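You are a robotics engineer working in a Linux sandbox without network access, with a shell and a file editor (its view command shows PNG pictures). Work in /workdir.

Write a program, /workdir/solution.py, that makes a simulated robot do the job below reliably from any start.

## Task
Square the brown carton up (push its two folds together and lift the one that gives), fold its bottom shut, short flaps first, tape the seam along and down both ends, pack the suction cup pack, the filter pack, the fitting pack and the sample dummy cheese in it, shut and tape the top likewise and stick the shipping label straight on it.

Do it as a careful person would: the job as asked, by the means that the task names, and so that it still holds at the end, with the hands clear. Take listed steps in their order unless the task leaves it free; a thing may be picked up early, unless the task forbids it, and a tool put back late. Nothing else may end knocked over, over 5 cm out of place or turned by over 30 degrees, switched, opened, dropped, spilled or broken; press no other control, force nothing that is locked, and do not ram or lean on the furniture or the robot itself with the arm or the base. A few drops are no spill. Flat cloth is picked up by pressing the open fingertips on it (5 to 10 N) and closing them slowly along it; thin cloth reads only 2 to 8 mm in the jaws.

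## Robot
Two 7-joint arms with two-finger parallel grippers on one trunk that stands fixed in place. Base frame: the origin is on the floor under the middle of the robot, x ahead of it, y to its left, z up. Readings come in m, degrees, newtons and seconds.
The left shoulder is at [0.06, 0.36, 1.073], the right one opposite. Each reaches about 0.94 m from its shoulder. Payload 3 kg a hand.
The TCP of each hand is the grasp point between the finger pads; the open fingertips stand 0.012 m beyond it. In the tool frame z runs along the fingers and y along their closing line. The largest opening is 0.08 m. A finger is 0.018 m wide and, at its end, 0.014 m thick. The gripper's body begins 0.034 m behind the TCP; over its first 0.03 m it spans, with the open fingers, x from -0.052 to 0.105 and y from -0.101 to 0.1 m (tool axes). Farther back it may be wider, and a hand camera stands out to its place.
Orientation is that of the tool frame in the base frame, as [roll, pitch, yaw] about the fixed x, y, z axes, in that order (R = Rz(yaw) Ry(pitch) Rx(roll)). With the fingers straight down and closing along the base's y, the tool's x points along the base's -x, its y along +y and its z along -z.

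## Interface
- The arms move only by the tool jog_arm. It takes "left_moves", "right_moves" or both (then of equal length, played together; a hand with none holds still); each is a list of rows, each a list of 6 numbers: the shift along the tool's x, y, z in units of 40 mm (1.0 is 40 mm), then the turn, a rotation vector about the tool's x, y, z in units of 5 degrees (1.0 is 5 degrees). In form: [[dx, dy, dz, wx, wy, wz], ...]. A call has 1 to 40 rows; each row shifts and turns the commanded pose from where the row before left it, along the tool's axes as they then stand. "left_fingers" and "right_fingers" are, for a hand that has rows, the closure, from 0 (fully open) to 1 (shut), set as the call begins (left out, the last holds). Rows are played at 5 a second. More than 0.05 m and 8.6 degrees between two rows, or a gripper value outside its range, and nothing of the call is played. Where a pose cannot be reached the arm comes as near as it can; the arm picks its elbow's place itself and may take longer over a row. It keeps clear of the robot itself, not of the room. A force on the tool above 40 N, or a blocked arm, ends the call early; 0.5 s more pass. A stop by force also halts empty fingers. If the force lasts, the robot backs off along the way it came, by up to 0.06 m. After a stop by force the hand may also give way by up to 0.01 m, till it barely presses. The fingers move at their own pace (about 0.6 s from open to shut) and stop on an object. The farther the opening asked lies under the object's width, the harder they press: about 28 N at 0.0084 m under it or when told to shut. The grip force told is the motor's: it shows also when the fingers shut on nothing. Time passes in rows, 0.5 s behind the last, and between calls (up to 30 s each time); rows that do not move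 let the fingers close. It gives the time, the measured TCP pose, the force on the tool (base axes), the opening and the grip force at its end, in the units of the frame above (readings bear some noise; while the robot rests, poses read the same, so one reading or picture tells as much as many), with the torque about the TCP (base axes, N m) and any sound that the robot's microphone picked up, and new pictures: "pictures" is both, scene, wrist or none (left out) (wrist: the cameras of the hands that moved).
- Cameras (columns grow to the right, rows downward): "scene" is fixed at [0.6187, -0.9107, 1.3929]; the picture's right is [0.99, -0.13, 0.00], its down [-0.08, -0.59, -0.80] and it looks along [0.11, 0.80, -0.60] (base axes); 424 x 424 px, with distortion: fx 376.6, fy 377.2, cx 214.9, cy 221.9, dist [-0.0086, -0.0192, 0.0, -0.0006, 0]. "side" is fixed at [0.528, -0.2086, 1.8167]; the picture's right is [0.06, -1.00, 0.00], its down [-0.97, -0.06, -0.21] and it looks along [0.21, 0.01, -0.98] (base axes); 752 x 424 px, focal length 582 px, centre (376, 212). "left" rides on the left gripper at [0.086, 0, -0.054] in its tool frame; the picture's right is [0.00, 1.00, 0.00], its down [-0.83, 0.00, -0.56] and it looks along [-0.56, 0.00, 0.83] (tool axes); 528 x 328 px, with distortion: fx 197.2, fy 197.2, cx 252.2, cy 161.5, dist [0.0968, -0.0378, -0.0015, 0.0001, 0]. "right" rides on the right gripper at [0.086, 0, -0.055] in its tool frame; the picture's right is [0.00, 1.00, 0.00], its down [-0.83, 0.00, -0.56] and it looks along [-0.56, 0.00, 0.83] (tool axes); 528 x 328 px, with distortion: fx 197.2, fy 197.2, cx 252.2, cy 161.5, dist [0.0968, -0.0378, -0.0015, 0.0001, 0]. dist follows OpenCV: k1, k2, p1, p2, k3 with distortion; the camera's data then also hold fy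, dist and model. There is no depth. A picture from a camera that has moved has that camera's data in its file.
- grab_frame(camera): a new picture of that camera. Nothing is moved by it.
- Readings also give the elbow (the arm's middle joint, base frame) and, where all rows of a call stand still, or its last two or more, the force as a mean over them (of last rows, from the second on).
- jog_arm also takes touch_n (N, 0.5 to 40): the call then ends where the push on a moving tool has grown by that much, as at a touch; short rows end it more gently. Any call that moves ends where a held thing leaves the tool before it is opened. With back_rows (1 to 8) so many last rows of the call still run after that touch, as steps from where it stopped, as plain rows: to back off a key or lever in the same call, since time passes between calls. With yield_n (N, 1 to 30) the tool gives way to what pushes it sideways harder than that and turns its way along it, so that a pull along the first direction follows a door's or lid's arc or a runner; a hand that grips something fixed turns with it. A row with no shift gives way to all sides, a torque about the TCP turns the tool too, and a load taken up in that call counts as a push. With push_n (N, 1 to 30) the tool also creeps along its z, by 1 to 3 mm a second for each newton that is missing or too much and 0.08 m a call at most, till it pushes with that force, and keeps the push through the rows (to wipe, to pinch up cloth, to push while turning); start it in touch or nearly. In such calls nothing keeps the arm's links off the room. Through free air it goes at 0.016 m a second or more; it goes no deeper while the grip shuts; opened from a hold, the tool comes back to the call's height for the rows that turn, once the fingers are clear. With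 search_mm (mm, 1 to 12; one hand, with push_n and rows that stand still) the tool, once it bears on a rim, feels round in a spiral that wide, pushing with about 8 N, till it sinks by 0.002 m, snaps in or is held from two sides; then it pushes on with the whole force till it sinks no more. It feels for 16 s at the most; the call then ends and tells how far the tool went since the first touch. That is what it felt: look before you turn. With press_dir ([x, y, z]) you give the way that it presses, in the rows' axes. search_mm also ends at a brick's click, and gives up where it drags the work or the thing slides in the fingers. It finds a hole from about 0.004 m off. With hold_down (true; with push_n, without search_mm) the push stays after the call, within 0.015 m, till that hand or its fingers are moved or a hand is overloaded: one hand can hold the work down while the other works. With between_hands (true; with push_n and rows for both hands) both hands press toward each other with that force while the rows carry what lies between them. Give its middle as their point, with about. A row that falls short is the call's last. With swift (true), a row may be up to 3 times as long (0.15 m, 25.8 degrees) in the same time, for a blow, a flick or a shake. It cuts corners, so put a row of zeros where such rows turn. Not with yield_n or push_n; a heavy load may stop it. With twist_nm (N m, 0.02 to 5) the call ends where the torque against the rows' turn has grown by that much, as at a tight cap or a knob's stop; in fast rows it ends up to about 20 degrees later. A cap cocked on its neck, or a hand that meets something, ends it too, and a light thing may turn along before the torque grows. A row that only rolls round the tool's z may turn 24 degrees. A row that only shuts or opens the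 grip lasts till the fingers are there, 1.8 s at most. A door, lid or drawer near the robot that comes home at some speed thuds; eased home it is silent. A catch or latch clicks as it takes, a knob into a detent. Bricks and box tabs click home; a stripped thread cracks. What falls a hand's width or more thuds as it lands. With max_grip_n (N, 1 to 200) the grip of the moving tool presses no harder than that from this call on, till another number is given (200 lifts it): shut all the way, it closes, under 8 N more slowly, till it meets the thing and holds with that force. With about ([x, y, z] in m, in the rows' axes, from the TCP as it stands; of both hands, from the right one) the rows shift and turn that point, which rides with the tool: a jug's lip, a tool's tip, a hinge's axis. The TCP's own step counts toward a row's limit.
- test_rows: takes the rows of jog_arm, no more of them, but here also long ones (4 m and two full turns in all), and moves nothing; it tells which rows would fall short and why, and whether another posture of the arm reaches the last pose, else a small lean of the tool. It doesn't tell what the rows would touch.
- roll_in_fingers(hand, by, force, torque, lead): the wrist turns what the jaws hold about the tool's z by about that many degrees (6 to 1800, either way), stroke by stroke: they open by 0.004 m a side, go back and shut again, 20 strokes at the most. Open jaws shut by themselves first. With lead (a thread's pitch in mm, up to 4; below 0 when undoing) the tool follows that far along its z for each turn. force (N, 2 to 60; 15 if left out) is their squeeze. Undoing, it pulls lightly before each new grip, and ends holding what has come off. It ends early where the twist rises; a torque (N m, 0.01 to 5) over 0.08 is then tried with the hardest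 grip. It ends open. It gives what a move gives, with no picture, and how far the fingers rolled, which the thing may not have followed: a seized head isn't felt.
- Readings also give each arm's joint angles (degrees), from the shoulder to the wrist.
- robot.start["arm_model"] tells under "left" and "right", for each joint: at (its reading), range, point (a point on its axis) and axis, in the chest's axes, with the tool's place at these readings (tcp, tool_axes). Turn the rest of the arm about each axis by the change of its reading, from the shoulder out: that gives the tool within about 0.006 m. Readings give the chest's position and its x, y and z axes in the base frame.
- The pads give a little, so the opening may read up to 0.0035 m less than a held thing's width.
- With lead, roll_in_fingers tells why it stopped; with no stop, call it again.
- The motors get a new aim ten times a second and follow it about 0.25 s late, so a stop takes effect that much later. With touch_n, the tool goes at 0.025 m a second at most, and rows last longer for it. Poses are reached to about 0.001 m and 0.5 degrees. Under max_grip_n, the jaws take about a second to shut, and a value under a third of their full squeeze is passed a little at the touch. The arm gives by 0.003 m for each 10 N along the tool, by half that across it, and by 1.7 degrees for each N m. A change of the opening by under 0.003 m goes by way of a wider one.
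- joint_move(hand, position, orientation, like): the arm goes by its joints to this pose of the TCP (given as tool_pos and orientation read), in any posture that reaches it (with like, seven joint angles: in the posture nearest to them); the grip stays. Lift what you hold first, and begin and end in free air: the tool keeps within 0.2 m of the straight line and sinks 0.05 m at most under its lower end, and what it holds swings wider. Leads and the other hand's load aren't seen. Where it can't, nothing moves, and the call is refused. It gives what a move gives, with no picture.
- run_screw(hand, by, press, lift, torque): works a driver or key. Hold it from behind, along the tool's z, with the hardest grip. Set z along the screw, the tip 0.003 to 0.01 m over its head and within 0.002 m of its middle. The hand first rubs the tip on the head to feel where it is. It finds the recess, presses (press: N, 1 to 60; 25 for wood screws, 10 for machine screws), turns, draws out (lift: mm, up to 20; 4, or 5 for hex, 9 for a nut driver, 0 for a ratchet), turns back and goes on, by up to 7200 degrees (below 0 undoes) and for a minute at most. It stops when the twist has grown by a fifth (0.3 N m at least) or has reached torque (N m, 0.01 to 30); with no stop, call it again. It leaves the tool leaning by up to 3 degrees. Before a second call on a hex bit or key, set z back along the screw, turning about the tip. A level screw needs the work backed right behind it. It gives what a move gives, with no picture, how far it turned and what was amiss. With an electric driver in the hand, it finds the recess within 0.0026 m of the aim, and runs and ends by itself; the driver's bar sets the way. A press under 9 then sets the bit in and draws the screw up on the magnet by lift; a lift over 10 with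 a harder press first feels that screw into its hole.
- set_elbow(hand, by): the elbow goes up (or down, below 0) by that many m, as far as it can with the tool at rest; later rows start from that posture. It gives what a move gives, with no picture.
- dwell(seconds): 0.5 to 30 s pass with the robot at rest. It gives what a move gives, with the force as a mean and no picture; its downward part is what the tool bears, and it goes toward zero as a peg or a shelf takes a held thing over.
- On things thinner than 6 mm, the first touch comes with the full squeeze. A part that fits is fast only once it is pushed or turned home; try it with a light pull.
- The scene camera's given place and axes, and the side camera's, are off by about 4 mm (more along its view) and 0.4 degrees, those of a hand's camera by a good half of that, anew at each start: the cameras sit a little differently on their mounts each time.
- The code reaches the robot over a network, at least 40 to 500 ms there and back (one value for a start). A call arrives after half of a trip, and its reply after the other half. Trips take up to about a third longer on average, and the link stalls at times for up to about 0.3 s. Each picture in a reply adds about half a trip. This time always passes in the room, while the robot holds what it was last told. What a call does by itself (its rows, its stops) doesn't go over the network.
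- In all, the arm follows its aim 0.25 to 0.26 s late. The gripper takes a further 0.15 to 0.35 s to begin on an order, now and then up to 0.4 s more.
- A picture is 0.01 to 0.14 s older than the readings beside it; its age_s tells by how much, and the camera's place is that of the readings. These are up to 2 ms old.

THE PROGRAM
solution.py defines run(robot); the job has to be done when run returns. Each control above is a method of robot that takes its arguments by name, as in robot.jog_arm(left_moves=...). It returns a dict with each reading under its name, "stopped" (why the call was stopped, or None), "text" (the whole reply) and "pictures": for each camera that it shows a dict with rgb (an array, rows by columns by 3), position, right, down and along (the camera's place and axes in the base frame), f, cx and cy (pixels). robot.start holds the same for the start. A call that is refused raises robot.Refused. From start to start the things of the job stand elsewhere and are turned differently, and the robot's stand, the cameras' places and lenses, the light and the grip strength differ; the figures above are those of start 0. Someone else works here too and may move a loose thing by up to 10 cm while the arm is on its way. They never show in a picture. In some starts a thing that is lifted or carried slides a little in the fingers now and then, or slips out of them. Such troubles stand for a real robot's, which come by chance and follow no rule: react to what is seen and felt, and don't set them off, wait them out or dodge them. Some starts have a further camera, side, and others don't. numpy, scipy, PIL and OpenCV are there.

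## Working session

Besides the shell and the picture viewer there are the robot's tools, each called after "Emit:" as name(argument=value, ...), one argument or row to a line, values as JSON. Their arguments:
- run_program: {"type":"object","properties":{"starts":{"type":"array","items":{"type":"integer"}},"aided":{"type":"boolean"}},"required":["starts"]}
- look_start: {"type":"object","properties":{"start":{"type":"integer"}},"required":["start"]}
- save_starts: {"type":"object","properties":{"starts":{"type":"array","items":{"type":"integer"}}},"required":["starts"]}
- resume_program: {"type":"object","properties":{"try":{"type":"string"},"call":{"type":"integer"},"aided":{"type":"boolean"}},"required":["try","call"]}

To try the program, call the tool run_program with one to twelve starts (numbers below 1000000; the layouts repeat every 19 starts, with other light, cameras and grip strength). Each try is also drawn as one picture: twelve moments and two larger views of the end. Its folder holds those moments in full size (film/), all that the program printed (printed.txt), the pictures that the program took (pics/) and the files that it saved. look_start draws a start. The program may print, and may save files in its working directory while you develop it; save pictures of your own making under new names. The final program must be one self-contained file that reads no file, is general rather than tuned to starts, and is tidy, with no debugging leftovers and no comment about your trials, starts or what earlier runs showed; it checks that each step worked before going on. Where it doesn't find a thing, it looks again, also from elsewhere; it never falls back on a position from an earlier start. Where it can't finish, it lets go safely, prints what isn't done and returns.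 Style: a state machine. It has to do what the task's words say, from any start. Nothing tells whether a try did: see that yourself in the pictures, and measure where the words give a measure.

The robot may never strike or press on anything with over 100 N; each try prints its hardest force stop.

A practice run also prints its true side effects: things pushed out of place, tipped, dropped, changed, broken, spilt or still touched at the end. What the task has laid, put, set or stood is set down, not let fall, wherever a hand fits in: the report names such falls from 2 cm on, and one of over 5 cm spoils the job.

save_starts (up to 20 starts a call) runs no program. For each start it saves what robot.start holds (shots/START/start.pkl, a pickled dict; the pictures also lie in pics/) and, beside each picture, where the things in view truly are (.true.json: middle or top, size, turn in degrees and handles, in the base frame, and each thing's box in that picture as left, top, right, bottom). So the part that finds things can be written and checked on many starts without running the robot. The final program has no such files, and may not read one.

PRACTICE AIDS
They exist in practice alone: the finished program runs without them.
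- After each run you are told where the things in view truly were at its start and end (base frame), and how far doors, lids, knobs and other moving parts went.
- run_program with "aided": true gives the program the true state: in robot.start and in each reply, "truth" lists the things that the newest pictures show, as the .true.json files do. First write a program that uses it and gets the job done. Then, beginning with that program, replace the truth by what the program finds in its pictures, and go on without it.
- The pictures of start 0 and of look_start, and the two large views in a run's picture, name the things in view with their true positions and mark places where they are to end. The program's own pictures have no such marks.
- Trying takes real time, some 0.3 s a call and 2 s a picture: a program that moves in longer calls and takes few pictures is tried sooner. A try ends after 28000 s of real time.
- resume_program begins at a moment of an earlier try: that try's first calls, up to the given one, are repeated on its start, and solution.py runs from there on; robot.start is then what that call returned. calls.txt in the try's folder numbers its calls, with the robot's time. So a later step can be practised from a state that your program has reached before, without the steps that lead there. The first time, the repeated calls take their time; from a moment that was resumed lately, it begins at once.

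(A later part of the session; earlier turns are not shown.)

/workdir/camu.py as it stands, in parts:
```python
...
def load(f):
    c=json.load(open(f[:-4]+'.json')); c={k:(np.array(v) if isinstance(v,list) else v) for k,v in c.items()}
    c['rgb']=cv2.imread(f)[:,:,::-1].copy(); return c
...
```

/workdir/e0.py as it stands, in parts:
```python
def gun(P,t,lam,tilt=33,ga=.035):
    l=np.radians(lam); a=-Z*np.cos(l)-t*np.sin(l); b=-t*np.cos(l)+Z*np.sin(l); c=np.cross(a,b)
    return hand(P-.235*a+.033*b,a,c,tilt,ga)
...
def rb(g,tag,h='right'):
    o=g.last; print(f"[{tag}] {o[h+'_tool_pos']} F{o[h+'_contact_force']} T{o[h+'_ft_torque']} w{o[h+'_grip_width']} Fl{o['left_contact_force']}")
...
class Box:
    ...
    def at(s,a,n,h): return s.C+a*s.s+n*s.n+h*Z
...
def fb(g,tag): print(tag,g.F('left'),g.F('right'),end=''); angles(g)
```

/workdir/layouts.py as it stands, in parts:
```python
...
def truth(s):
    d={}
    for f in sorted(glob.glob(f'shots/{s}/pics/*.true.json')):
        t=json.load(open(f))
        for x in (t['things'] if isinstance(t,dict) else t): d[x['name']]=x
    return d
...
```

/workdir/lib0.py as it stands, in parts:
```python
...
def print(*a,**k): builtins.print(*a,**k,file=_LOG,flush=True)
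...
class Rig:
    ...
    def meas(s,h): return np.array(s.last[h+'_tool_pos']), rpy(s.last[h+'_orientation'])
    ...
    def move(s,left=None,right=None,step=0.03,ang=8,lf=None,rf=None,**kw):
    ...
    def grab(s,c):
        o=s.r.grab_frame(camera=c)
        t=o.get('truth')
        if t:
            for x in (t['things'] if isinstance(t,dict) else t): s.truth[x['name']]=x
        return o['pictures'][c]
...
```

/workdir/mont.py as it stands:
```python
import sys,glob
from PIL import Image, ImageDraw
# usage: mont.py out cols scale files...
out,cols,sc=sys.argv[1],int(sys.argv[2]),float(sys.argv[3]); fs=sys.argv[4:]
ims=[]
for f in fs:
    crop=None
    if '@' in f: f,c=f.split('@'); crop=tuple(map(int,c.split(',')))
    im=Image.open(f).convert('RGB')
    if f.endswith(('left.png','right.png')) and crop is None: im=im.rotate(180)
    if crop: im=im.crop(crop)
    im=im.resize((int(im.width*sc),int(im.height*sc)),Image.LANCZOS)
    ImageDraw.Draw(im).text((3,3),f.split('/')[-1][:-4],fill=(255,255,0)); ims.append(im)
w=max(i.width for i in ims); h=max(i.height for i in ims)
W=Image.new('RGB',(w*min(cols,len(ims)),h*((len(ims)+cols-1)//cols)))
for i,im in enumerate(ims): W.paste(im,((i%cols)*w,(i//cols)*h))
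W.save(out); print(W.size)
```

Emit:
resume_program(
  try="021_start2",
  call=175,
  aided=true,
)

```text
start 2: the program ran to its end; ended at 340 s after 22 calls; force stops 0; side effects: sp carton back bottom is still touched; sp carton front bottom is still touched; sp gun is still touched; picture: runs/022_start2/film.png
truly, at the start (base frame, m): brown carton middle [0.665, -0.135, 0.742], turned -91.0 degrees; suction cup pack middle [0.629, 0.198, 0.758], turned 148.0 degrees; brown carton inside top [0.623, -0.134, 0.818], turned -91.0 degrees; filter pack middle [0.646, 0.057, 0.76], turned 95.0 degrees; fitting pack middle [0.74, 0.186, 0.754], turned 160.0 degrees; sample dummy cheese middle [0.776, 0.021, 0.758], turned -95.0 degrees; shipping label middle [0.87, 0.115, 0.815], turned -90.0 degrees; brown carton back bottom flap middle [0.576, -0.283, 0.751], turned to 0.0 degrees (shut 90.0, open 0.0); brown carton right bottom flap middle [0.579, -0.313, 0.744], turned to -0.0 degrees (shut 90.0, open 0.0); brown carton front bottom flap middle [0.579, -0.133, 0.742], turned to 0.0 degrees (shut 90.0, open 0.0); brown carton left bottom flap middle [0.584, -0.103, 0.748], turned to 0.0 degrees (shut 90.0, open 0.0); brown carton back wall middle [0.662, -0.285, 0.751], turned to 178.0 degrees (shut 90.0, open 0.0); brown carton right wall middle [0.662, -0.315, 0.744], turned to 2.0 degrees (shut 90.0, open 0.0); brown carton left wall middle [0.666, -0.105, 0.748], turned to 2.0 degrees (shut 90.0, open 0.0); brown carton back top flap middle [0.749, -0.287, 0.751], turned to 0.0 degrees (shut 90.0, open 0.0); brown carton right top flap middle [0.744, -0.317, 0.744], turned to -0.0 degrees (shut 90.0, open 0.0)
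truly, at the end (base frame, m): brown carton middle [0.695, -0.091, 0.864], turned 180.0 degrees; suction cup pack middle [0.629, 0.198, 0.758], turned 148.0 degrees; brown carton inside top [0.695, -0.168, 0.906], turned 180.0 degrees; filter pack middle [0.646, 0.057, 0.76], turned 95.0 degrees; fitting pack middle [0.74, 0.186, 0.754], turned 160.0 degrees; sample dummy cheese middle [0.776, 0.021, 0.758], turned -95.0 degrees; shipping label middle [0.87, 0.115, 0.815], turned -90.0 degrees; brown carton right bottom flap middle [0.623, -0.169, 0.908], turned to 90.0 degrees (shut 90.0, open 0.0); brown carton right wall middle [0.585, -0.167, 0.864], turned to 87.6 degrees (shut 90.0, open 0.0); blue tape gun middle [0.751, -0.152, 1.078], turned 54.0 degrees; brown carton back bottom flap middle [0.689, -0.206, 0.912], turned to 90.3 degrees (shut 90.0, open 0.0); brown carton front bottom flap middle [0.695, -0.129, 0.912], turned to 90.3 degrees (shut 90.0, open 0.0); brown carton back wall middle [0.689, -0.245, 0.864], turned to 92.4 degrees (shut 90.0, open 0.0); brown carton right top flap middle [0.585, -0.167, 0.781], turned to 0.1 degrees (shut 90.0, open 0.0); brown carton left bottom flap middle [0.761, -0.167, 0.908], turned to 90.0 degrees (shut 90.0, open 0.0); brown carton back top flap middle [0.689, -0.245, 0.778], turned to -0.0 degrees (shut 90.0, open 0.0)
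truly, parts that move: brown carton back bottom flap turns from 90 (shut) to 0 (open) degrees: 0 at the start, 0 to 90.3 on the way, 90.3 at the end; brown carton right bottom flap turns from 90 (shut) to 0 (open) degrees: -0 at the start, -0 to 90 on the way, 90 at the end; brown carton front bottom flap turns from 90 (shut) to 0 (open) degrees: 0 at the start, 0 to 90.3 on the way, 90.3 at the end; brown carton left bottom flap turns from 90 (shut) to 0 (open) degrees: 0 at the start, 0 to 90 on the way, 90 at the end; brown carton back wall turns from 90 (shut) to 0 (open) degrees: 178 at the start, 92.3 to 178 on the way, 92.4 at the end; brown carton right wall turns from 90 (shut) to 0 (open) degrees: 2 at the start, 2 to 87.7 on the way, 87.6 at the end; brown carton left wall turns from 90 (shut) to 0 (open) degrees: 2 at the start, 2 to 2 on the way, 2 at the end; brown carton back top flap turns from 90 (shut) to 0 (open) degrees: 0 at the start, -0.1 to 0 on the way, -0 at the end
```

```bash
cd /workdir; R=runs/022_start2; cut -c1-220 $R/log.txt; tail -1 $R/calls.txt; python3 mont.py v/a.png 3 1 $(ls $R/pics/*right.png | tail -1) $(ls $R/pics/*side.png | tail -1)@200,0,624,328  $(ls $R/pics/*left.png | tail -1)
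```

```text
{'name': 'blue tape gun', 'centre': [0.851, -0.151, 1.014], 'size': [0.307, 0.125, 0.058], 'yaw': 55.0, 'tilt': 105, 'foot_top_z': [0.849, 1.179], 'handles': [[0.816, -0.177, 1.099]]}
STOP stopped in row 8 (right hand): the force on the tool changed by as much as was asked; the 
[touch] [0.806, -0.1692, 1.0639] F[1.6, -0.9, -3.7] T[-0.18, -0.23, -0.16] w0.0219 Fl[-2.5, -0.4, 17.3]
[ 0.0023 -0.0012 -0.0006]
[push] [0.8049, -0.1674, 1.0651] F[4.1, -0.1, -4.3] T[-0.2, -0.68, -0.28] w0.0217 Fl[-1.3, -0.4, 16.1]
[push] [0.803, -0.1675, 1.0651] F[4.4, -1.0, -5.1] T[-0.13, -0.77, -0.28] w0.0221 Fl[-2.6, -0.5, 16.0]
[push] [0.8012, -0.1674, 1.0651] F[5.3, 0.7, -3.8] T[-0.08, -0.82, -0.3] w0.0222 Fl[-2.3, 0.5, 17.1]
[up] [0.8002, -0.1677, 1.0747] F[5.5, -0.1, -4.0] T[-0.14, -0.77, -0.32] w0.0223 Fl[-1.2, 0.4, 16.4]
[up] [0.8005, -0.1678, 1.0846] F[3.9, 0.4, -4.7] T[-0.12, -0.67, -0.29] w0.0223 Fl[-2.6, -0.3, 17.1]
[up] [0.8009, -0.1679, 1.0954] F[4.6, -0.7, -4.4] T[-0.14, -0.6, -0.27] w0.0223 Fl[-2.1, 0.4, 16.9]
[up] [0.8011, -0.1669, 1.1055] F[2.5, -0.9, -3.2] T[-0.01, -0.34, -0.16] w0.0223 Fl[-2.0, -0.7, 16.2]
[up] [0.801, -0.1677, 1.1166] F[1.2, -0.3, -1.2] T[-0.01, -0.16, -0.08] w0.0223 Fl[-2.2, -0.4, 16.1]
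[edge] [0.8005, -0.1672, 1.1214] F[0.1, 0.2, -4.5] T[-0.1, 0.11, -0.03] w0.0219 Fl[-1.8, -0.8, 16.5]
[edge] [0.7979, -0.167, 1.1265] F[-0.1, 0.6, -4.1] T[-0.12, 0.13, -0.01] w0.0219 Fl[-1.7, -0.8, 16.3]
[edge] [0.794, -0.1665, 1.1279] F[-0.1, 0.1, -4.3] T[-0.09, 0.12, 0.03] w0.0219 Fl[-2.1, 0.7, 16.5]
[top] [0.7836, -0.1671, 1.1279] F[-0.4, 0.1, -4.1] T[-0.06, 0.13, -0.02] w0.0219 Fl[-2.3, 0.3, 16.9]
[top] [0.7743, -0.167, 1.1278] F[-0.5, 0.4, -3.7] T[-0.08, 0.12, 0.0] w0.0219 Fl[-3.2, -0.7, 16.7]
[top] [0.7542, -0.1668, 1.1286] F[0.0, -0.4, -4.8] T[-0.11, 0.17, -0.01] w0.0219 Fl[-2.0, -0.2, 17.3]
[top] [0.7236, -0.1679, 1.1296] F[-1.4, -0.4, -4.6] T[-0.1, 0.17, -0.05] w0.0219 Fl[-1.3, -0.4, 15.7]
 [-1.3 -0.4 15.7] [-1.4 -0.4 -4.6]    truth [0.695, -0.091, 0.864] 180.0 90 bb=90 bt=0 bw=92 fb=90 lb=90 rb=90 rt=0 rw=88
{'name': 'blue tape gun', 'centre': [0.751, -0.152, 1.078], 'size': [0.307, 0.125, 0.058], 'yaw': 54.0, 'tilt': 104, 'foot_top_z': [0.913, 1.243], 'handles': [[0.717, -0.176, 1.164]]}
['blue tape gun']
197 339.8 s grab_frame
(1584, 328)
```

View /workdir/v/a.png

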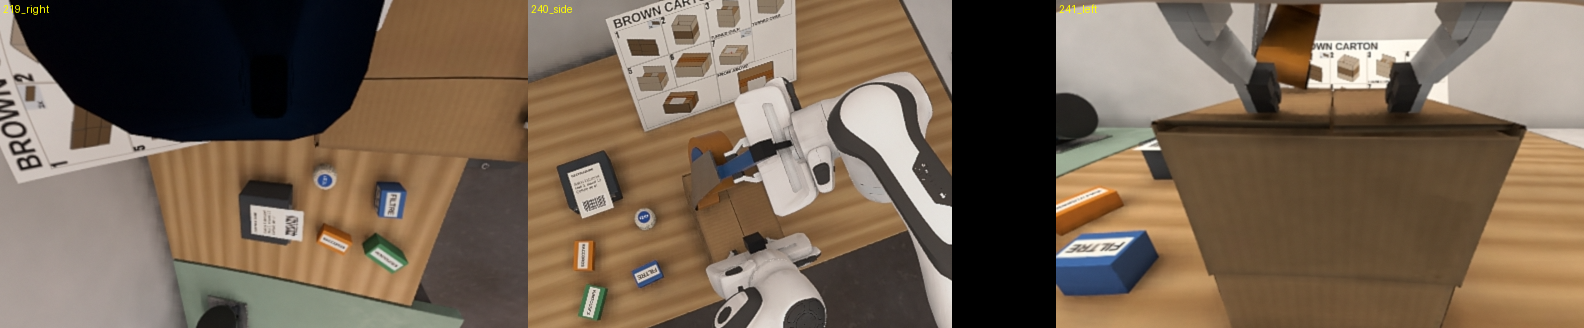

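```bash
cd /workdir; ls
```

```text
camu.py
e0.py
e1.py
exp_square.py
k1.py
kin.py
layouts.py
lib0.py
mont.py
pics
runs
shots
solution.py
start0
v
```

```bash
cd /workdir; cat lib0.py; echo ------; cat e0.py; echo ------; cat e1.py
```

```text
import numpy as np, json, time, builtins
_LOG=open('log.txt','w')
def print(*a,**k): builtins.print(*a,**k,file=_LOG,flush=True)
from scipy.spatial.transform import Rotation as Rot
np.set_printoptions(precision=4, suppress=True, linewidth=160)
def rpy(o): return Rot.from_euler('xyz', o, degrees=True).as_matrix()
def rot(axis, deg):
    a=np.array(axis,float); return Rot.from_rotvec(a/np.linalg.norm(a)*np.radians(deg)).as_matrix()
X,Y,Z=np.eye(3)
DOWN=np.diag([-1.,1,-1])
def split(h,R):
    z=R[:,2]; ax=np.cross(-Z,z); n=np.linalg.norm(ax); sw=ax/n*np.arctan2(n,-z[2]) if n>1e-9 else np.zeros(3)
    x=Rot.from_rotvec(-sw).apply(R[:,0]); psi=np.degrees(np.arctan2(x[1],x[0])); lo=45 if h=='right' else -45
    return sw,(psi-lo)%360+lo
def blend(h,R,S,f):
    if Rot.from_matrix(R.T@S).magnitude()<.6: return R@Rot.from_rotvec(Rot.from_matrix(R.T@S).as_rotvec()*f).as_matrix()
    (a,p),(b,q)=split(h,R),split(h,S)
    return Rot.from_rotvec(a+(b-a)*f).as_matrix()@rot(Z,p+(q-p)*f-180)@DOWN
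def span(h,R,S):
    M=[blend(h,R,S,f) for f in np.linspace(0,1,9)]
    return 8*max(np.degrees(Rot.from_matrix(a.T@b).magnitude()) for a,b in zip(M,M[1:]))
class Rig:
    def __init__(s, robot):
        s.r=robot; s.last=robot.start; s.truth={}
        s.note(robot.start)
        s.cmd={h:s.meas(h) for h in ('left','right')}
    def note(s,o):
        s.last=o
        t=o.get('truth')
        if t:
            for x in (t['things'] if isinstance(t,dict) else t): s.truth[x['name']]=x
    def meas(s,h): return np.array(s.last[h+'_tool_pos']), rpy(s.last[h+'_orientation'])
    def F(s,h): return np.array(s.last[h+'_contact_force'])
    def show(s,tag=''):
        o=s.last
        print(f"[{tag}] t={o['time']:.1f} stop={o['stopped']}")
        for h in ('left','right'):
            print('   ',h[0],o[h+'_tool_pos'],o[h+'_orientation'],'F',o[h+'_contact_force'],'T',o[h+'_ft_torque'],'w',o[h+'_grip_width'],o[h+'_grasp_force'],'q',o[h+'_joint angles'])
    def rows(s,p,R,path):
        out=[]
        for q,S in path:
            out.append([*(R.T@(q-p)/0.04),*(np.degrees(Rot.from_matrix(R.T@S).as_rotvec())/5)]); p,R=q,S
        return [[float(x) for x in r] for r in out]
    def move(s,left=None,right=None,step=0.03,ang=8,lf=None,rf=None,**kw):
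        T={h:v for h,v in (('left',left),('right',right)) if v is not None}
        T={h:(v if isinstance(v,list) else [v]) for h,v in T.items()}
        n=max(len(v) for v in T.values())
        start={h:s.cmd[h] for h in T}; paths={h:[] for h in T}; cur=dict(start)
        for i in range(n):
            k=1
            for h,v in T.items():
                q,S=v[min(i,len(v)-1)]; p,R=cur[h]
                k=max(k,int(np.ceil(np.linalg.norm(np.array(q)-p)/step-1e-6)),int(np.ceil(span(h,R,S)/ang-1e-6)))
            for h,v in T.items():
                q,S=v[min(i,len(v)-1)]; q=np.array(q,float); p,R=cur[h]
                paths[h]+=[(p+(q-p)*j/k,blend(h,R,S,j/k)) for j in range(1,k+1)]; cur[h]=(q,S)
        N=len(next(iter(paths.values())))
        for a in range(0,N,40):
            args=dict(kw)
            if a+40<N: args.pop('pictures',None)
            for h in T:
                args[h+'_moves']=s.rows(*s.cmd[h],paths[h][a:a+40])
            if lf is not None: args['left_fingers']=lf
            if rf is not None: args['right_fingers']=rf
            o=s.r.jog_arm(**args); s.note(o)
            short='out of reach' in o['text']
            for h in T:
                s.cmd[h]=paths[h][a:a+40][-1] if not (o['stopped'] or short or 'push_n' in kw) else s.meas(h)
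            for l in o['text'].split('\n'):
                if not l.startswith(('time','left_','right_','chest','stopped')) and 'joints allow' not in l: print('   >>',l)
            if o['stopped']: print('STOP',o['stopped'][:90])
            if o['stopped'] or short: break
        return o
    def grab(s,c):
        o=s.r.grab_frame(camera=c)
        t=o.get('truth')
        if t:
            for x in (t['things'] if isinstance(t,dict) else t): s.truth[x['name']]=x
        return o['pictures'][c]
def lookat(eye,target,up=-Z):
    a=np.array(target,float)-eye; a/=np.linalg.norm(a)
    r=np.cross(a,up); r/=np.linalg.norm(r); d=np.cross(a,r)
    C=np.array([[0,1,0],[-.8271,0,-.5621],[-.5621,0,.8271]]).T
    R=np.array([r,d,a]).T@C.T
    R=Rot.from_matrix(R).as_matrix()
    return np.array(eye)-R@np.array([.086,0,-.0545]),R
def brief(g,tag,h=('left','right')):
    o=g.last
    print(f"[{tag}] t={o['time']:.1f}",*[f"{k[0]}:{o[k+'_tool_pos']} F{o[k+'_contact_force']} w{o[k+'_grip_width']}" for k in h])
def angles(g,cam='scene'):
    old=g.truth; g.truth={}
    g.grab(cam); new=g.truth; g.truth={**old,**new}
    c=new.get('brown carton',{})
    print('    truth',c.get('centre'),c.get('yaw'),c.get('tilt'),*sorted(''.join(w[0] for w in k.split()[2:4])+'='+str(round(v['now'])) for k,v in new.items() if 'now' in v))
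def zaxis(z,xhint):
    z=np.array(z,float); z/=np.linalg.norm(z); x=np.array(xhint,float); x-=z*(x@z); x/=np.linalg.norm(x)
    return np.array([x,np.cross(z,x),z]).T
------
def gun(P,t,lam,tilt=33,ga=.035):
    l=np.radians(lam); a=-Z*np.cos(l)-t*np.sin(l); b=-t*np.cos(l)+Z*np.sin(l); c=np.cross(a,b)
    return hand(P-.235*a+.033*b,a,c,tilt,ga)
def hand(H,a,c,tilt=33,ga=.035):
    k=np.radians(tilt); return H+ga*a,zaxis(-c*np.cos(k)+a*np.sin(k),-a)
def rb(g,tag,h='right'):
    o=g.last; print(f"[{tag}] {o[h+'_tool_pos']} F{o[h+'_contact_force']} T{o[h+'_ft_torque']} w{o[h+'_grip_width']} Fl{o['left_contact_force']}")
def box(g):
    g.grab('scene'); T=g.truth
    c=T['brown carton inside']; return np.array(c['top']),c['yaw']
class Box:
    def __init__(s,C,yaw,rim): s.C=np.array([C[0],C[1],rim]); s.s=rot(Z,yaw)@X; s.n=np.cross(Z,s.s)
    def at(s,a,n,h): return s.C+a*s.s+n*s.n+h*Z
def aim(tip,way,tilt,cam=-1):
    t=np.radians(tilt); z=way*np.cos(t)-Z*np.sin(t)
    return tip-.012*z,zaxis(z,cam*(way*np.sin(t)+Z*np.cos(t)))
def flap(B,side,a,beta,tilt,face=1,r=.058):
    b=np.radians(beta); w=-side*B.n; m=face*(-w*np.cos(b)+Z*np.sin(b))
    p,R=aim(B.at(a,side*.076,0)+r*(w*np.sin(b)+Z*np.cos(b)),w,tilt)
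    return p+m*(.002+.009*abs(m@R[:,0])),R
def up(p,d): return p[0]+d*Z,p[1]
def off(p,d): return p[0]+d,p[1]
def fb(g,tag): print(tag,g.F('left'),g.F('right'),end=''); angles(g)
------
def run(robot):
    g=Rig(robot); B=Box([.692,-.168],0,.912); t=-B.s; K=25
    P=B.at(.109+.012,0,-.05); g.grab('right')
    g.move(right=gun(P-.02*t,t,12,K)); g.grab('scene'); print(g.truth.get('blue tape gun'))
    g.move(right=gun(P+.015*t,t,12,K),touch_n=3,step=.003); rb(g,'touch')
    p,R=g.meas('right'); e=p-gun(P,t,12,K)[0]; print(e); e[1:]=0
    def go(P,lam,tag): g.move(right=[gun(P+e,t,lam,K)]*4,step=.004); rb(g,tag)
    for k in (2,4,6): go(P+.001*k*t,12,'push')
    for k in (1,2,3,4,5): go(P+.006*t+.01*k*Z,12,'up')
    E=B.at(.109,0,.002)
    for b in (30,60,90): go(E+.012*(-t*np.cos(np.radians(b))+Z*np.sin(np.radians(b)))+.005*t*np.cos(np.radians(b))-.002*Z,12,'edge')
    for k in (1,2,4,7): go(E+.01*Z+.01*k*t,12,'top')
    fb(g,''); g.grab('side'); g.grab('left'); print(g.truth.get('blue tape gun')); print([k for k in g.truth if 'tape' in k])
```

View /workdir/start0/pics/000_scene.png

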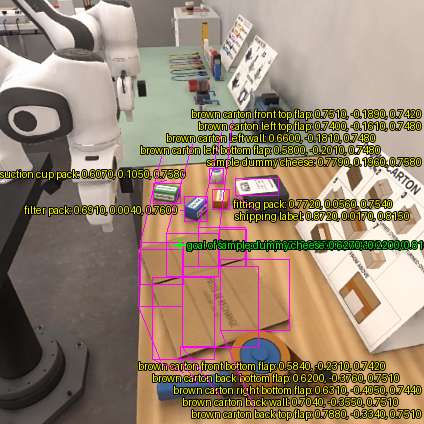

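```bash
cd /workdir; ls runs; ls runs/022_start2 runs/022_start2/pics | tail -30; cat runs/022_start2/log.txt; tail -30 runs/021_start2/calls.txt | cut -c1-150; cat mont.py; cat camu.py
```

```text
002_start0
003_start0
004_start0
005_start0
006_start2
007_start2
008_start2
009_start2
010_start2
011_start2
012_start2
013_start2
014_start2
015_start2
016_start2
017_start2
018_start2
019_start2
020_start2
021_start2
022_start2
runs/022_start2:
calls.txt
film
film.png
log.txt
pics
printed.txt
solution.py

runs/022_start2/pics:
219_right.json
219_right.png
221_scene.json
221_scene.png
239_scene.json
239_scene.png
240_side.json
240_side.png
241_left.json
241_left.png
{'name': 'blue tape gun', 'centre': [0.851, -0.151, 1.014], 'size': [0.307, 0.125, 0.058], 'yaw': 55.0, 'tilt': 105, 'foot_top_z': [0.849, 1.179], 'handles': [[0.816, -0.177, 1.099]]}
STOP stopped in row 8 (right hand): the force on the tool changed by as much as was asked; the 
[touch] [0.806, -0.1692, 1.0639] F[1.6, -0.9, -3.7] T[-0.18, -0.23, -0.16] w0.0219 Fl[-2.5, -0.4, 17.3]
[ 0.0023 -0.0012 -0.0006]
[push] [0.8049, -0.1674, 1.0651] F[4.1, -0.1, -4.3] T[-0.2, -0.68, -0.28] w0.0217 Fl[-1.3, -0.4, 16.1]
[push] [0.803, -0.1675, 1.0651] F[4.4, -1.0, -5.1] T[-0.13, -0.77, -0.28] w0.0221 Fl[-2.6, -0.5, 16.0]
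[push] [0.8012, -0.1674, 1.0651] F[5.3, 0.7, -3.8] T[-0.08, -0.82, -0.3] w0.0222 Fl[-2.3, 0.5, 17.1]
[up] [0.8002, -0.1677, 1.0747] F[5.5, -0.1, -4.0] T[-0.14, -0.77, -0.32] w0.0223 Fl[-1.2, 0.4, 16.4]
[up] [0.8005, -0.1678, 1.0846] F[3.9, 0.4, -4.7] T[-0.12, -0.67, -0.29] w0.0223 Fl[-2.6, -0.3, 17.1]
[up] [0.8009, -0.1679, 1.0954] F[4.6, -0.7, -4.4] T[-0.14, -0.6, -0.27] w0.0223 Fl[-2.1, 0.4, 16.9]
[up] [0.8011, -0.1669, 1.1055] F[2.5, -0.9, -3.2] T[-0.01, -0.34, -0.16] w0.0223 Fl[-2.0, -0.7, 16.2]
[up] [0.801, -0.1677, 1.1166] F[1.2, -0.3, -1.2] T[-0.01, -0.16, -0.08] w0.0223 Fl[-2.2, -0.4, 16.1]
[edge] [0.8005, -0.1672, 1.1214] F[0.1, 0.2, -4.5] T[-0.1, 0.11, -0.03] w0.0219 Fl[-1.8, -0.8, 16.5]
[edge] [0.7979, -0.167, 1.1265] F[-0.1, 0.6, -4.1] T[-0.12, 0.13, -0.01] w0.0219 Fl[-1.7, -0.8, 16.3]
[edge] [0.794, -0.1665, 1.1279] F[-0.1, 0.1, -4.3] T[-0.09, 0.12, 0.03] w0.0219 Fl[-2.1, 0.7, 16.5]
[top] [0.7836, -0.1671, 1.1279] F[-0.4, 0.1, -4.1] T[-0.06, 0.13, -0.02] w0.0219 Fl[-2.3, 0.3, 16.9]
[top] [0.7743, -0.167, 1.1278] F[-0.5, 0.4, -3.7] T[-0.08, 0.12, 0.0] w0.0219 Fl[-3.2, -0.7, 16.7]
[top] [0.7542, -0.1668, 1.1286] F[0.0, -0.4, -4.8] T[-0.11, 0.17, -0.01] w0.0219 Fl[-2.0, -0.2, 17.3]
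[top] [0.7236, -0.1679, 1.1296] F[-1.4, -0.4, -4.6] T[-0.1, 0.17, -0.05] w0.0219 Fl[-1.3, -0.4, 15.7]
 [-1.3 -0.4 15.7] [-1.4 -0.4 -4.6]    truth [0.695, -0.091, 0.864] 180.0 90 bb=90 bt=0 bw=92 fb=90 lb=90 rb=90 rt=0 rw=88
{'name': 'blue tape gun', 'centre': [0.751, -0.152, 1.078], 'size': [0.307, 0.125, 0.058], 'yaw': 54.0, 'tilt': 104, 'foot_top_z': [0.913, 1.243], 'handles': [[0.717, -0.176, 1.164]]}
['blue tape gun']
158 261.6 s grab_frame
159 264.9 s jog_arm
160 265.2 s grab_frame
161 268.3 s jog_arm
162 268.6 s grab_frame
163 271.8 s jog_arm
164 272.0 s grab_frame
165 272.5 s grab_frame
166 279.2 s jog_arm
167 279.5 s grab_frame
168 283.0 s jog_arm
169 283.2 s grab_frame
170 287.2 s jog_arm
171 287.5 s grab_frame
172 290.3 s jog_arm
173 292.8 s jog_arm
174 296.0 s jog_arm
175 304.4 s jog_arm
176 304.7 s grab_frame
177 307.6 s jog_arm
178 307.9 s grab_frame
179 309.6 s jog_arm
180 311.2 s jog_arm
181 312.8 s jog_arm
182 314.9 s jog_arm
183 316.9 s jog_arm
184 319.0 s jog_arm
185 321.0 s jog_arm
186 321.3 s grab_frame
187 321.7 s grab_frame
import sys,glob
from PIL import Image, ImageDraw
# usage: mont.py out cols scale files...
out,cols,sc=sys.argv[1],int(sys.argv[2]),float(sys.argv[3]); fs=sys.argv[4:]
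ims=[]
for f in fs:
    crop=None
    if '@' in f: f,c=f.split('@'); crop=tuple(map(int,c.split(',')))
    im=Image.open(f).convert('RGB')
    if f.endswith(('left.png','right.png')) and crop is None: im=im.rotate(180)
    if crop: im=im.crop(crop)
    im=im.resize((int(im.width*sc),int(im.height*sc)),Image.LANCZOS)
    ImageDraw.Draw(im).text((3,3),f.split('/')[-1][:-4],fill=(255,255,0)); ims.append(im)
w=max(i.width for i in ims); h=max(i.height for i in ims)
W=Image.new('RGB',(w*min(cols,len(ims)),h*((len(ims)+cols-1)//cols)))
for i,im in enumerate(ims): W.paste(im,((i%cols)*w,(i//cols)*h))
W.save(out); print(W.size)
import numpy as np, cv2, json
def load(f):
    c=json.load(open(f[:-4]+'.json')); c={k:(np.array(v) if isinstance(v,list) else v) for k,v in c.items()}
    c['rgb']=cv2.imread(f)[:,:,::-1].copy(); return c
def project(c,P):
    P=np.asarray(P,float)-c['position']; z=P@c['along']; x=P@c['right']/z; y=P@c['down']/z
    if 'dist' in c:
        k1,k2,p1,p2,k3=c['dist']; r=np.minimum(x*x+y*y,2.6); d=1+k1*r+k2*r*r+k3*r**3
        x,y=x*d+2*p1*x*y+p2*(r+2*x*x),y*d+p1*(r+2*y*y)+2*p2*x*y
    return np.stack([x*c['f']+c['cx'],y*c.get('fy',c['f'])+c['cy']],-1)
def plane(c,o,ex,ey,xr,yr,res):
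    xs=np.arange(*xr,res); ys=np.arange(yr[1],yr[0],-res)
    P=np.array(o)+xs[None,:,None]*np.array(ex)+ys[:,None,None]*np.array(ey)
    uv=project(c,P).astype('f4'); return cv2.remap(c['rgb'],uv[...,0],uv[...,1],cv2.INTER_CUBIC)
def grid(im,xr,yr,res,step=.02):
    im=im.copy()
    for x in np.arange(np.ceil(xr[0]/step)*step,xr[1],step):
        i=int(round((x-xr[0])/res)); im[::3,min(i,im.shape[1]-1)]=(0,255,255); cv2.putText(im,'%d'%round(x*1000),(i+1,10),0,.35,(255,255,255))
    for y in np.arange(np.ceil(yr[0]/step)*step,yr[1],step):
        i=int(round((yr[1]-y)/res)); im[min(i,im.shape[0]-1),::3]=(0,255,255); cv2.putText(im,'%d'%round(y*1000),(1,i-2),0,.35,(255,255,255))
    return im
```

```bash
cd /workdir; python mont.py v/a.png 3 1 runs/022_start2/pics/239_scene.png runs/022_start2/pics/241_left.png runs/022_start2/pics/219_right.png; ls runs/022_start2/film; cat runs/022_start2/printed.txt | head; python -c "
import json;d=json.load(open('shots/2/pics/000_scene.true.json'));print(json.dumps(d)[:3500])"
```

```text
(1584, 424)
00_287s.png
01_287s.png
02_305s.png
03_305s.png
04_306s.png
05_306s.png
06_324s.png
07_324s.png
08_339s.png
09_339s.png
10_340s.png
11_340s.png
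{"time_s": 0.0, "things": [{"name": "brown carton", "centre": [0.665, -0.135, 0.742], "size": [0.21, 0.096, 0.004], "yaw": -91.0, "tilt": 0, "foot_top_z": [0.74, 0.743]}, {"name": "suction cup pack", "centre": [0.629, 0.198, 0.758], "size": [0.075, 0.046, 0.036], "yaw": 148.0, "tilt": 0, "foot_top_z": [0.74, 0.776], "box": [135, 145, 166, 169]}, {"name": "brown carton inside", "top": [0.623, -0.134, 0.818], "size": [0.198, 0.138], "yaw": -91.0}, {"name": "filter pack", "centre": [0.646, 0.057, 0.76], "size": [0.062, 0.042, 0.04], "yaw": 95.0, "tilt": 0, "foot_top_z": [0.74, 0.78], "box": [157, 175, 180, 206]}, {"name": "fitting pack", "centre": [0.74, 0.186, 0.754], "size": [0.07, 0.044, 0.028], "yaw": 160.0, "tilt": 0, "foot_top_z": [0.74, 0.768], "box": [176, 143, 202, 162]}, {"name": "sample dummy cheese", "centre": [0.776, 0.021, 0.758], "size": [0.05, 0.05, 0.036], "yaw": -95.0, "tilt": 0, "foot_top_z": [0.74, 0.776], "box": [210, 180, 229, 200]}, {"name": "shipping label", "centre": [0.87, 0.115, 0.815], "size": [0.076, 0.114, 0.0], "yaw": -90.0, "tilt": 0, "foot_top_z": [0.814, 0.816], "box": [217, 130, 266, 157]}, {"name": "brown carton back bottom flap", "centre": [0.576, -0.283, 0.751], "handles": [[0.546, -0.317, 0.751]], "moves": "turns", "axis": [-0.02, -1.0, 0.0], "pivot": [0.614, -0.284, 0.751], "now": 0.0, "shut_open": [90.0, 0.0], "box": [151, 266, 206, 350]}, {"name": "brown carton right bottom flap", "centre": [0.579, -0.313, 0.744], "handles": [[0.55, -0.289, 0.744]], "moves": "turns", "axis": [0.02, 1.0, -0.03], "pivot": [0.618, -0.314, 0.744], "now": -0.0, "shut_open": [90.0, 0.0], "box": [174, 340, 206, 350]}, {"name": "brown carton front bottom flap", "centre": [0.579, -0.133, 0.742], "handles": [[0.55, -0.099, 0.742]], "moves": "turns", "axis": [0.02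, 1.0, 0.0], "pivot": [0.617, -0.134, 0.742], "now": 0.0, "shut_open": [90.0, 0.0], "box": [139, 229, 182, 295]}, {"name": "brown carton left bottom flap", "centre": [0.584, -0.103, 0.748], "handles": [[0.553, -0.127, 0.749]], "moves": "turns", "axis": [-0.02, -1.0, 0.03], "pivot": [0.622, -0.104, 0.748], "now": 0.0, "shut_open": [90.0, 0.0], "box": [141, 220, 184, 272]}, {"name": "brown carton back wall", "centre": [0.662, -0.285, 0.751], "moves": "turns", "axis": [-1.0, 0.02, 0.0], "pivot": [0.66, -0.39, 0.749], "now": 178.0, "shut_open": [90.0, 0.0], "box": [182, 255, 249, 342]}, {"name": "brown carton right wall", "centre": [0.662, -0.315, 0.744], "moves": "turns", "axis": [-1.0, 0.02, 0.0], "pivot": [0.663, -0.24, 0.743], "now": 2.0, "shut_open": [90.0, 0.0], "box": [208, 331, 247, 342]}, {"name": "brown carton left wall", "centre": [0.666, -0.105, 0.748], "moves": "turns", "axis": [-1.0, 0.02, 0.0], "pivot": [0.665, -0.18, 0.749], "now": 2.0, "shut_open": [90.0, 0.0], "box": [168, 212, 219, 264]}, {"name": "brown carton back top flap", "centre": [0.749, -0.287, 0.751], "handles": [[0.779, -0.287, 0.751]], "moves": "turns", "axis": [0.02, 1.0, 0.0], "pivot": [0.711, -0.286, 0.751], "now": 0.0, "shut_open": [90.0, 0.0], "box": [221, 249, 280, 329]}, {"name": "brown carton right top flap", "centre": [0.744, -0.317, 0.744], "handles": [[0.774, -0.317, 0.744]], "moves": "turns", "axis": [-0.02, -1.0, 0.03], "pivot": [0.706, -0.316, 0.744], "now": -0.0, "shut_open": [90.0, 0.0], "box": [249, 321, 278, 329]}]}
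```

View /workdir/v/a.png

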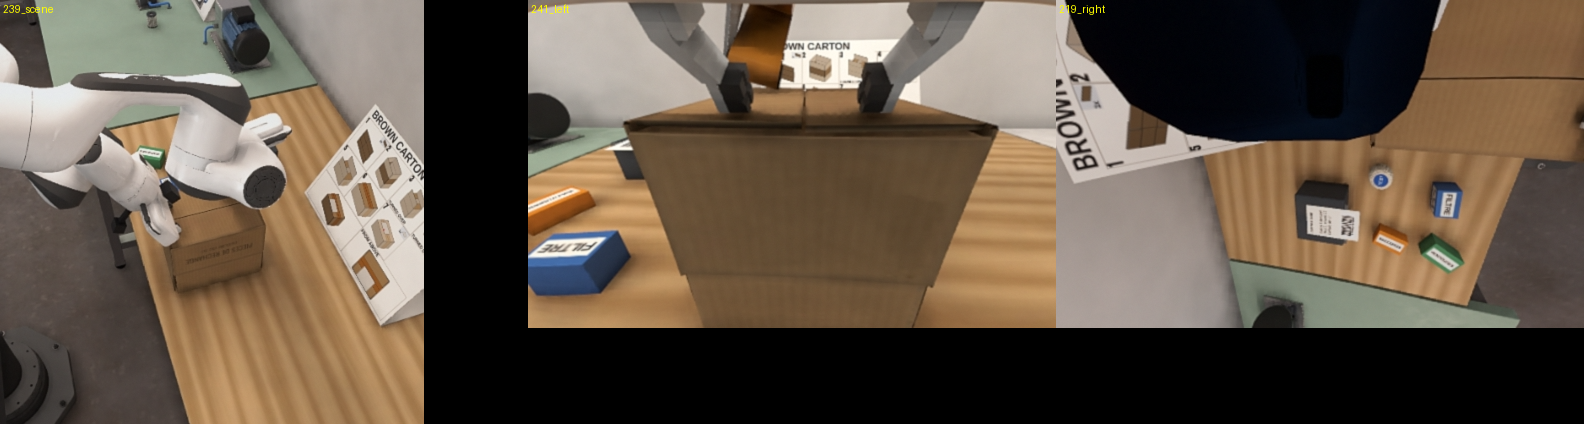

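```bash
cd /workdir; cat > e1.py <<'EOF'
def run(robot):
    g=Rig(robot); B=Box([.692,-.168],0,.912); t=-B.s; K=40
    P=B.at(.109+.012,0,-.05)
    g.move(right=gun(P-.02*t,t,12,K)); g.grab('scene'); print(g.truth.get('blue tape gun'))
    g.move(right=gun(P+.015*t,t,12,K),touch_n=3,step=.003); rb(g,'touch')
    p,R=g.meas('right'); e=p-gun(P,t,12,K)[0]; print(e); e[1:]=0
    def go(P,lam,tag): g.move(right=[gun(P+e,t,lam,K)]*4,step=.004); rb(g,tag)
    for k in (2,4,6): go(P+.001*k*t,12,'push')
    g.grab('scene'); print(g.truth.get('blue tape gun'))
    for k in (1,2,3,4,5): go(P+.006*t+.01*k*Z,12,'up')
    E=B.at(.109,0,.002)
    for b in (30,60,90): go(E+.012*(-t*np.cos(np.radians(b))+Z*np.sin(np.radians(b)))+.005*t*np.cos(np.radians(b))-.002*Z,12,'edge')
    for k in (1,2,4,7): go(E+.008*Z+.01*k*t,12,'top')
    fb(g,''); g.grab('side'); g.grab('left'); print(g.truth.get('blue tape gun')); print([k for k in g.truth if 'tape' in k])
EOF
cat lib0.py e0.py e1.py > solution.py
```

```text
(no output)
```

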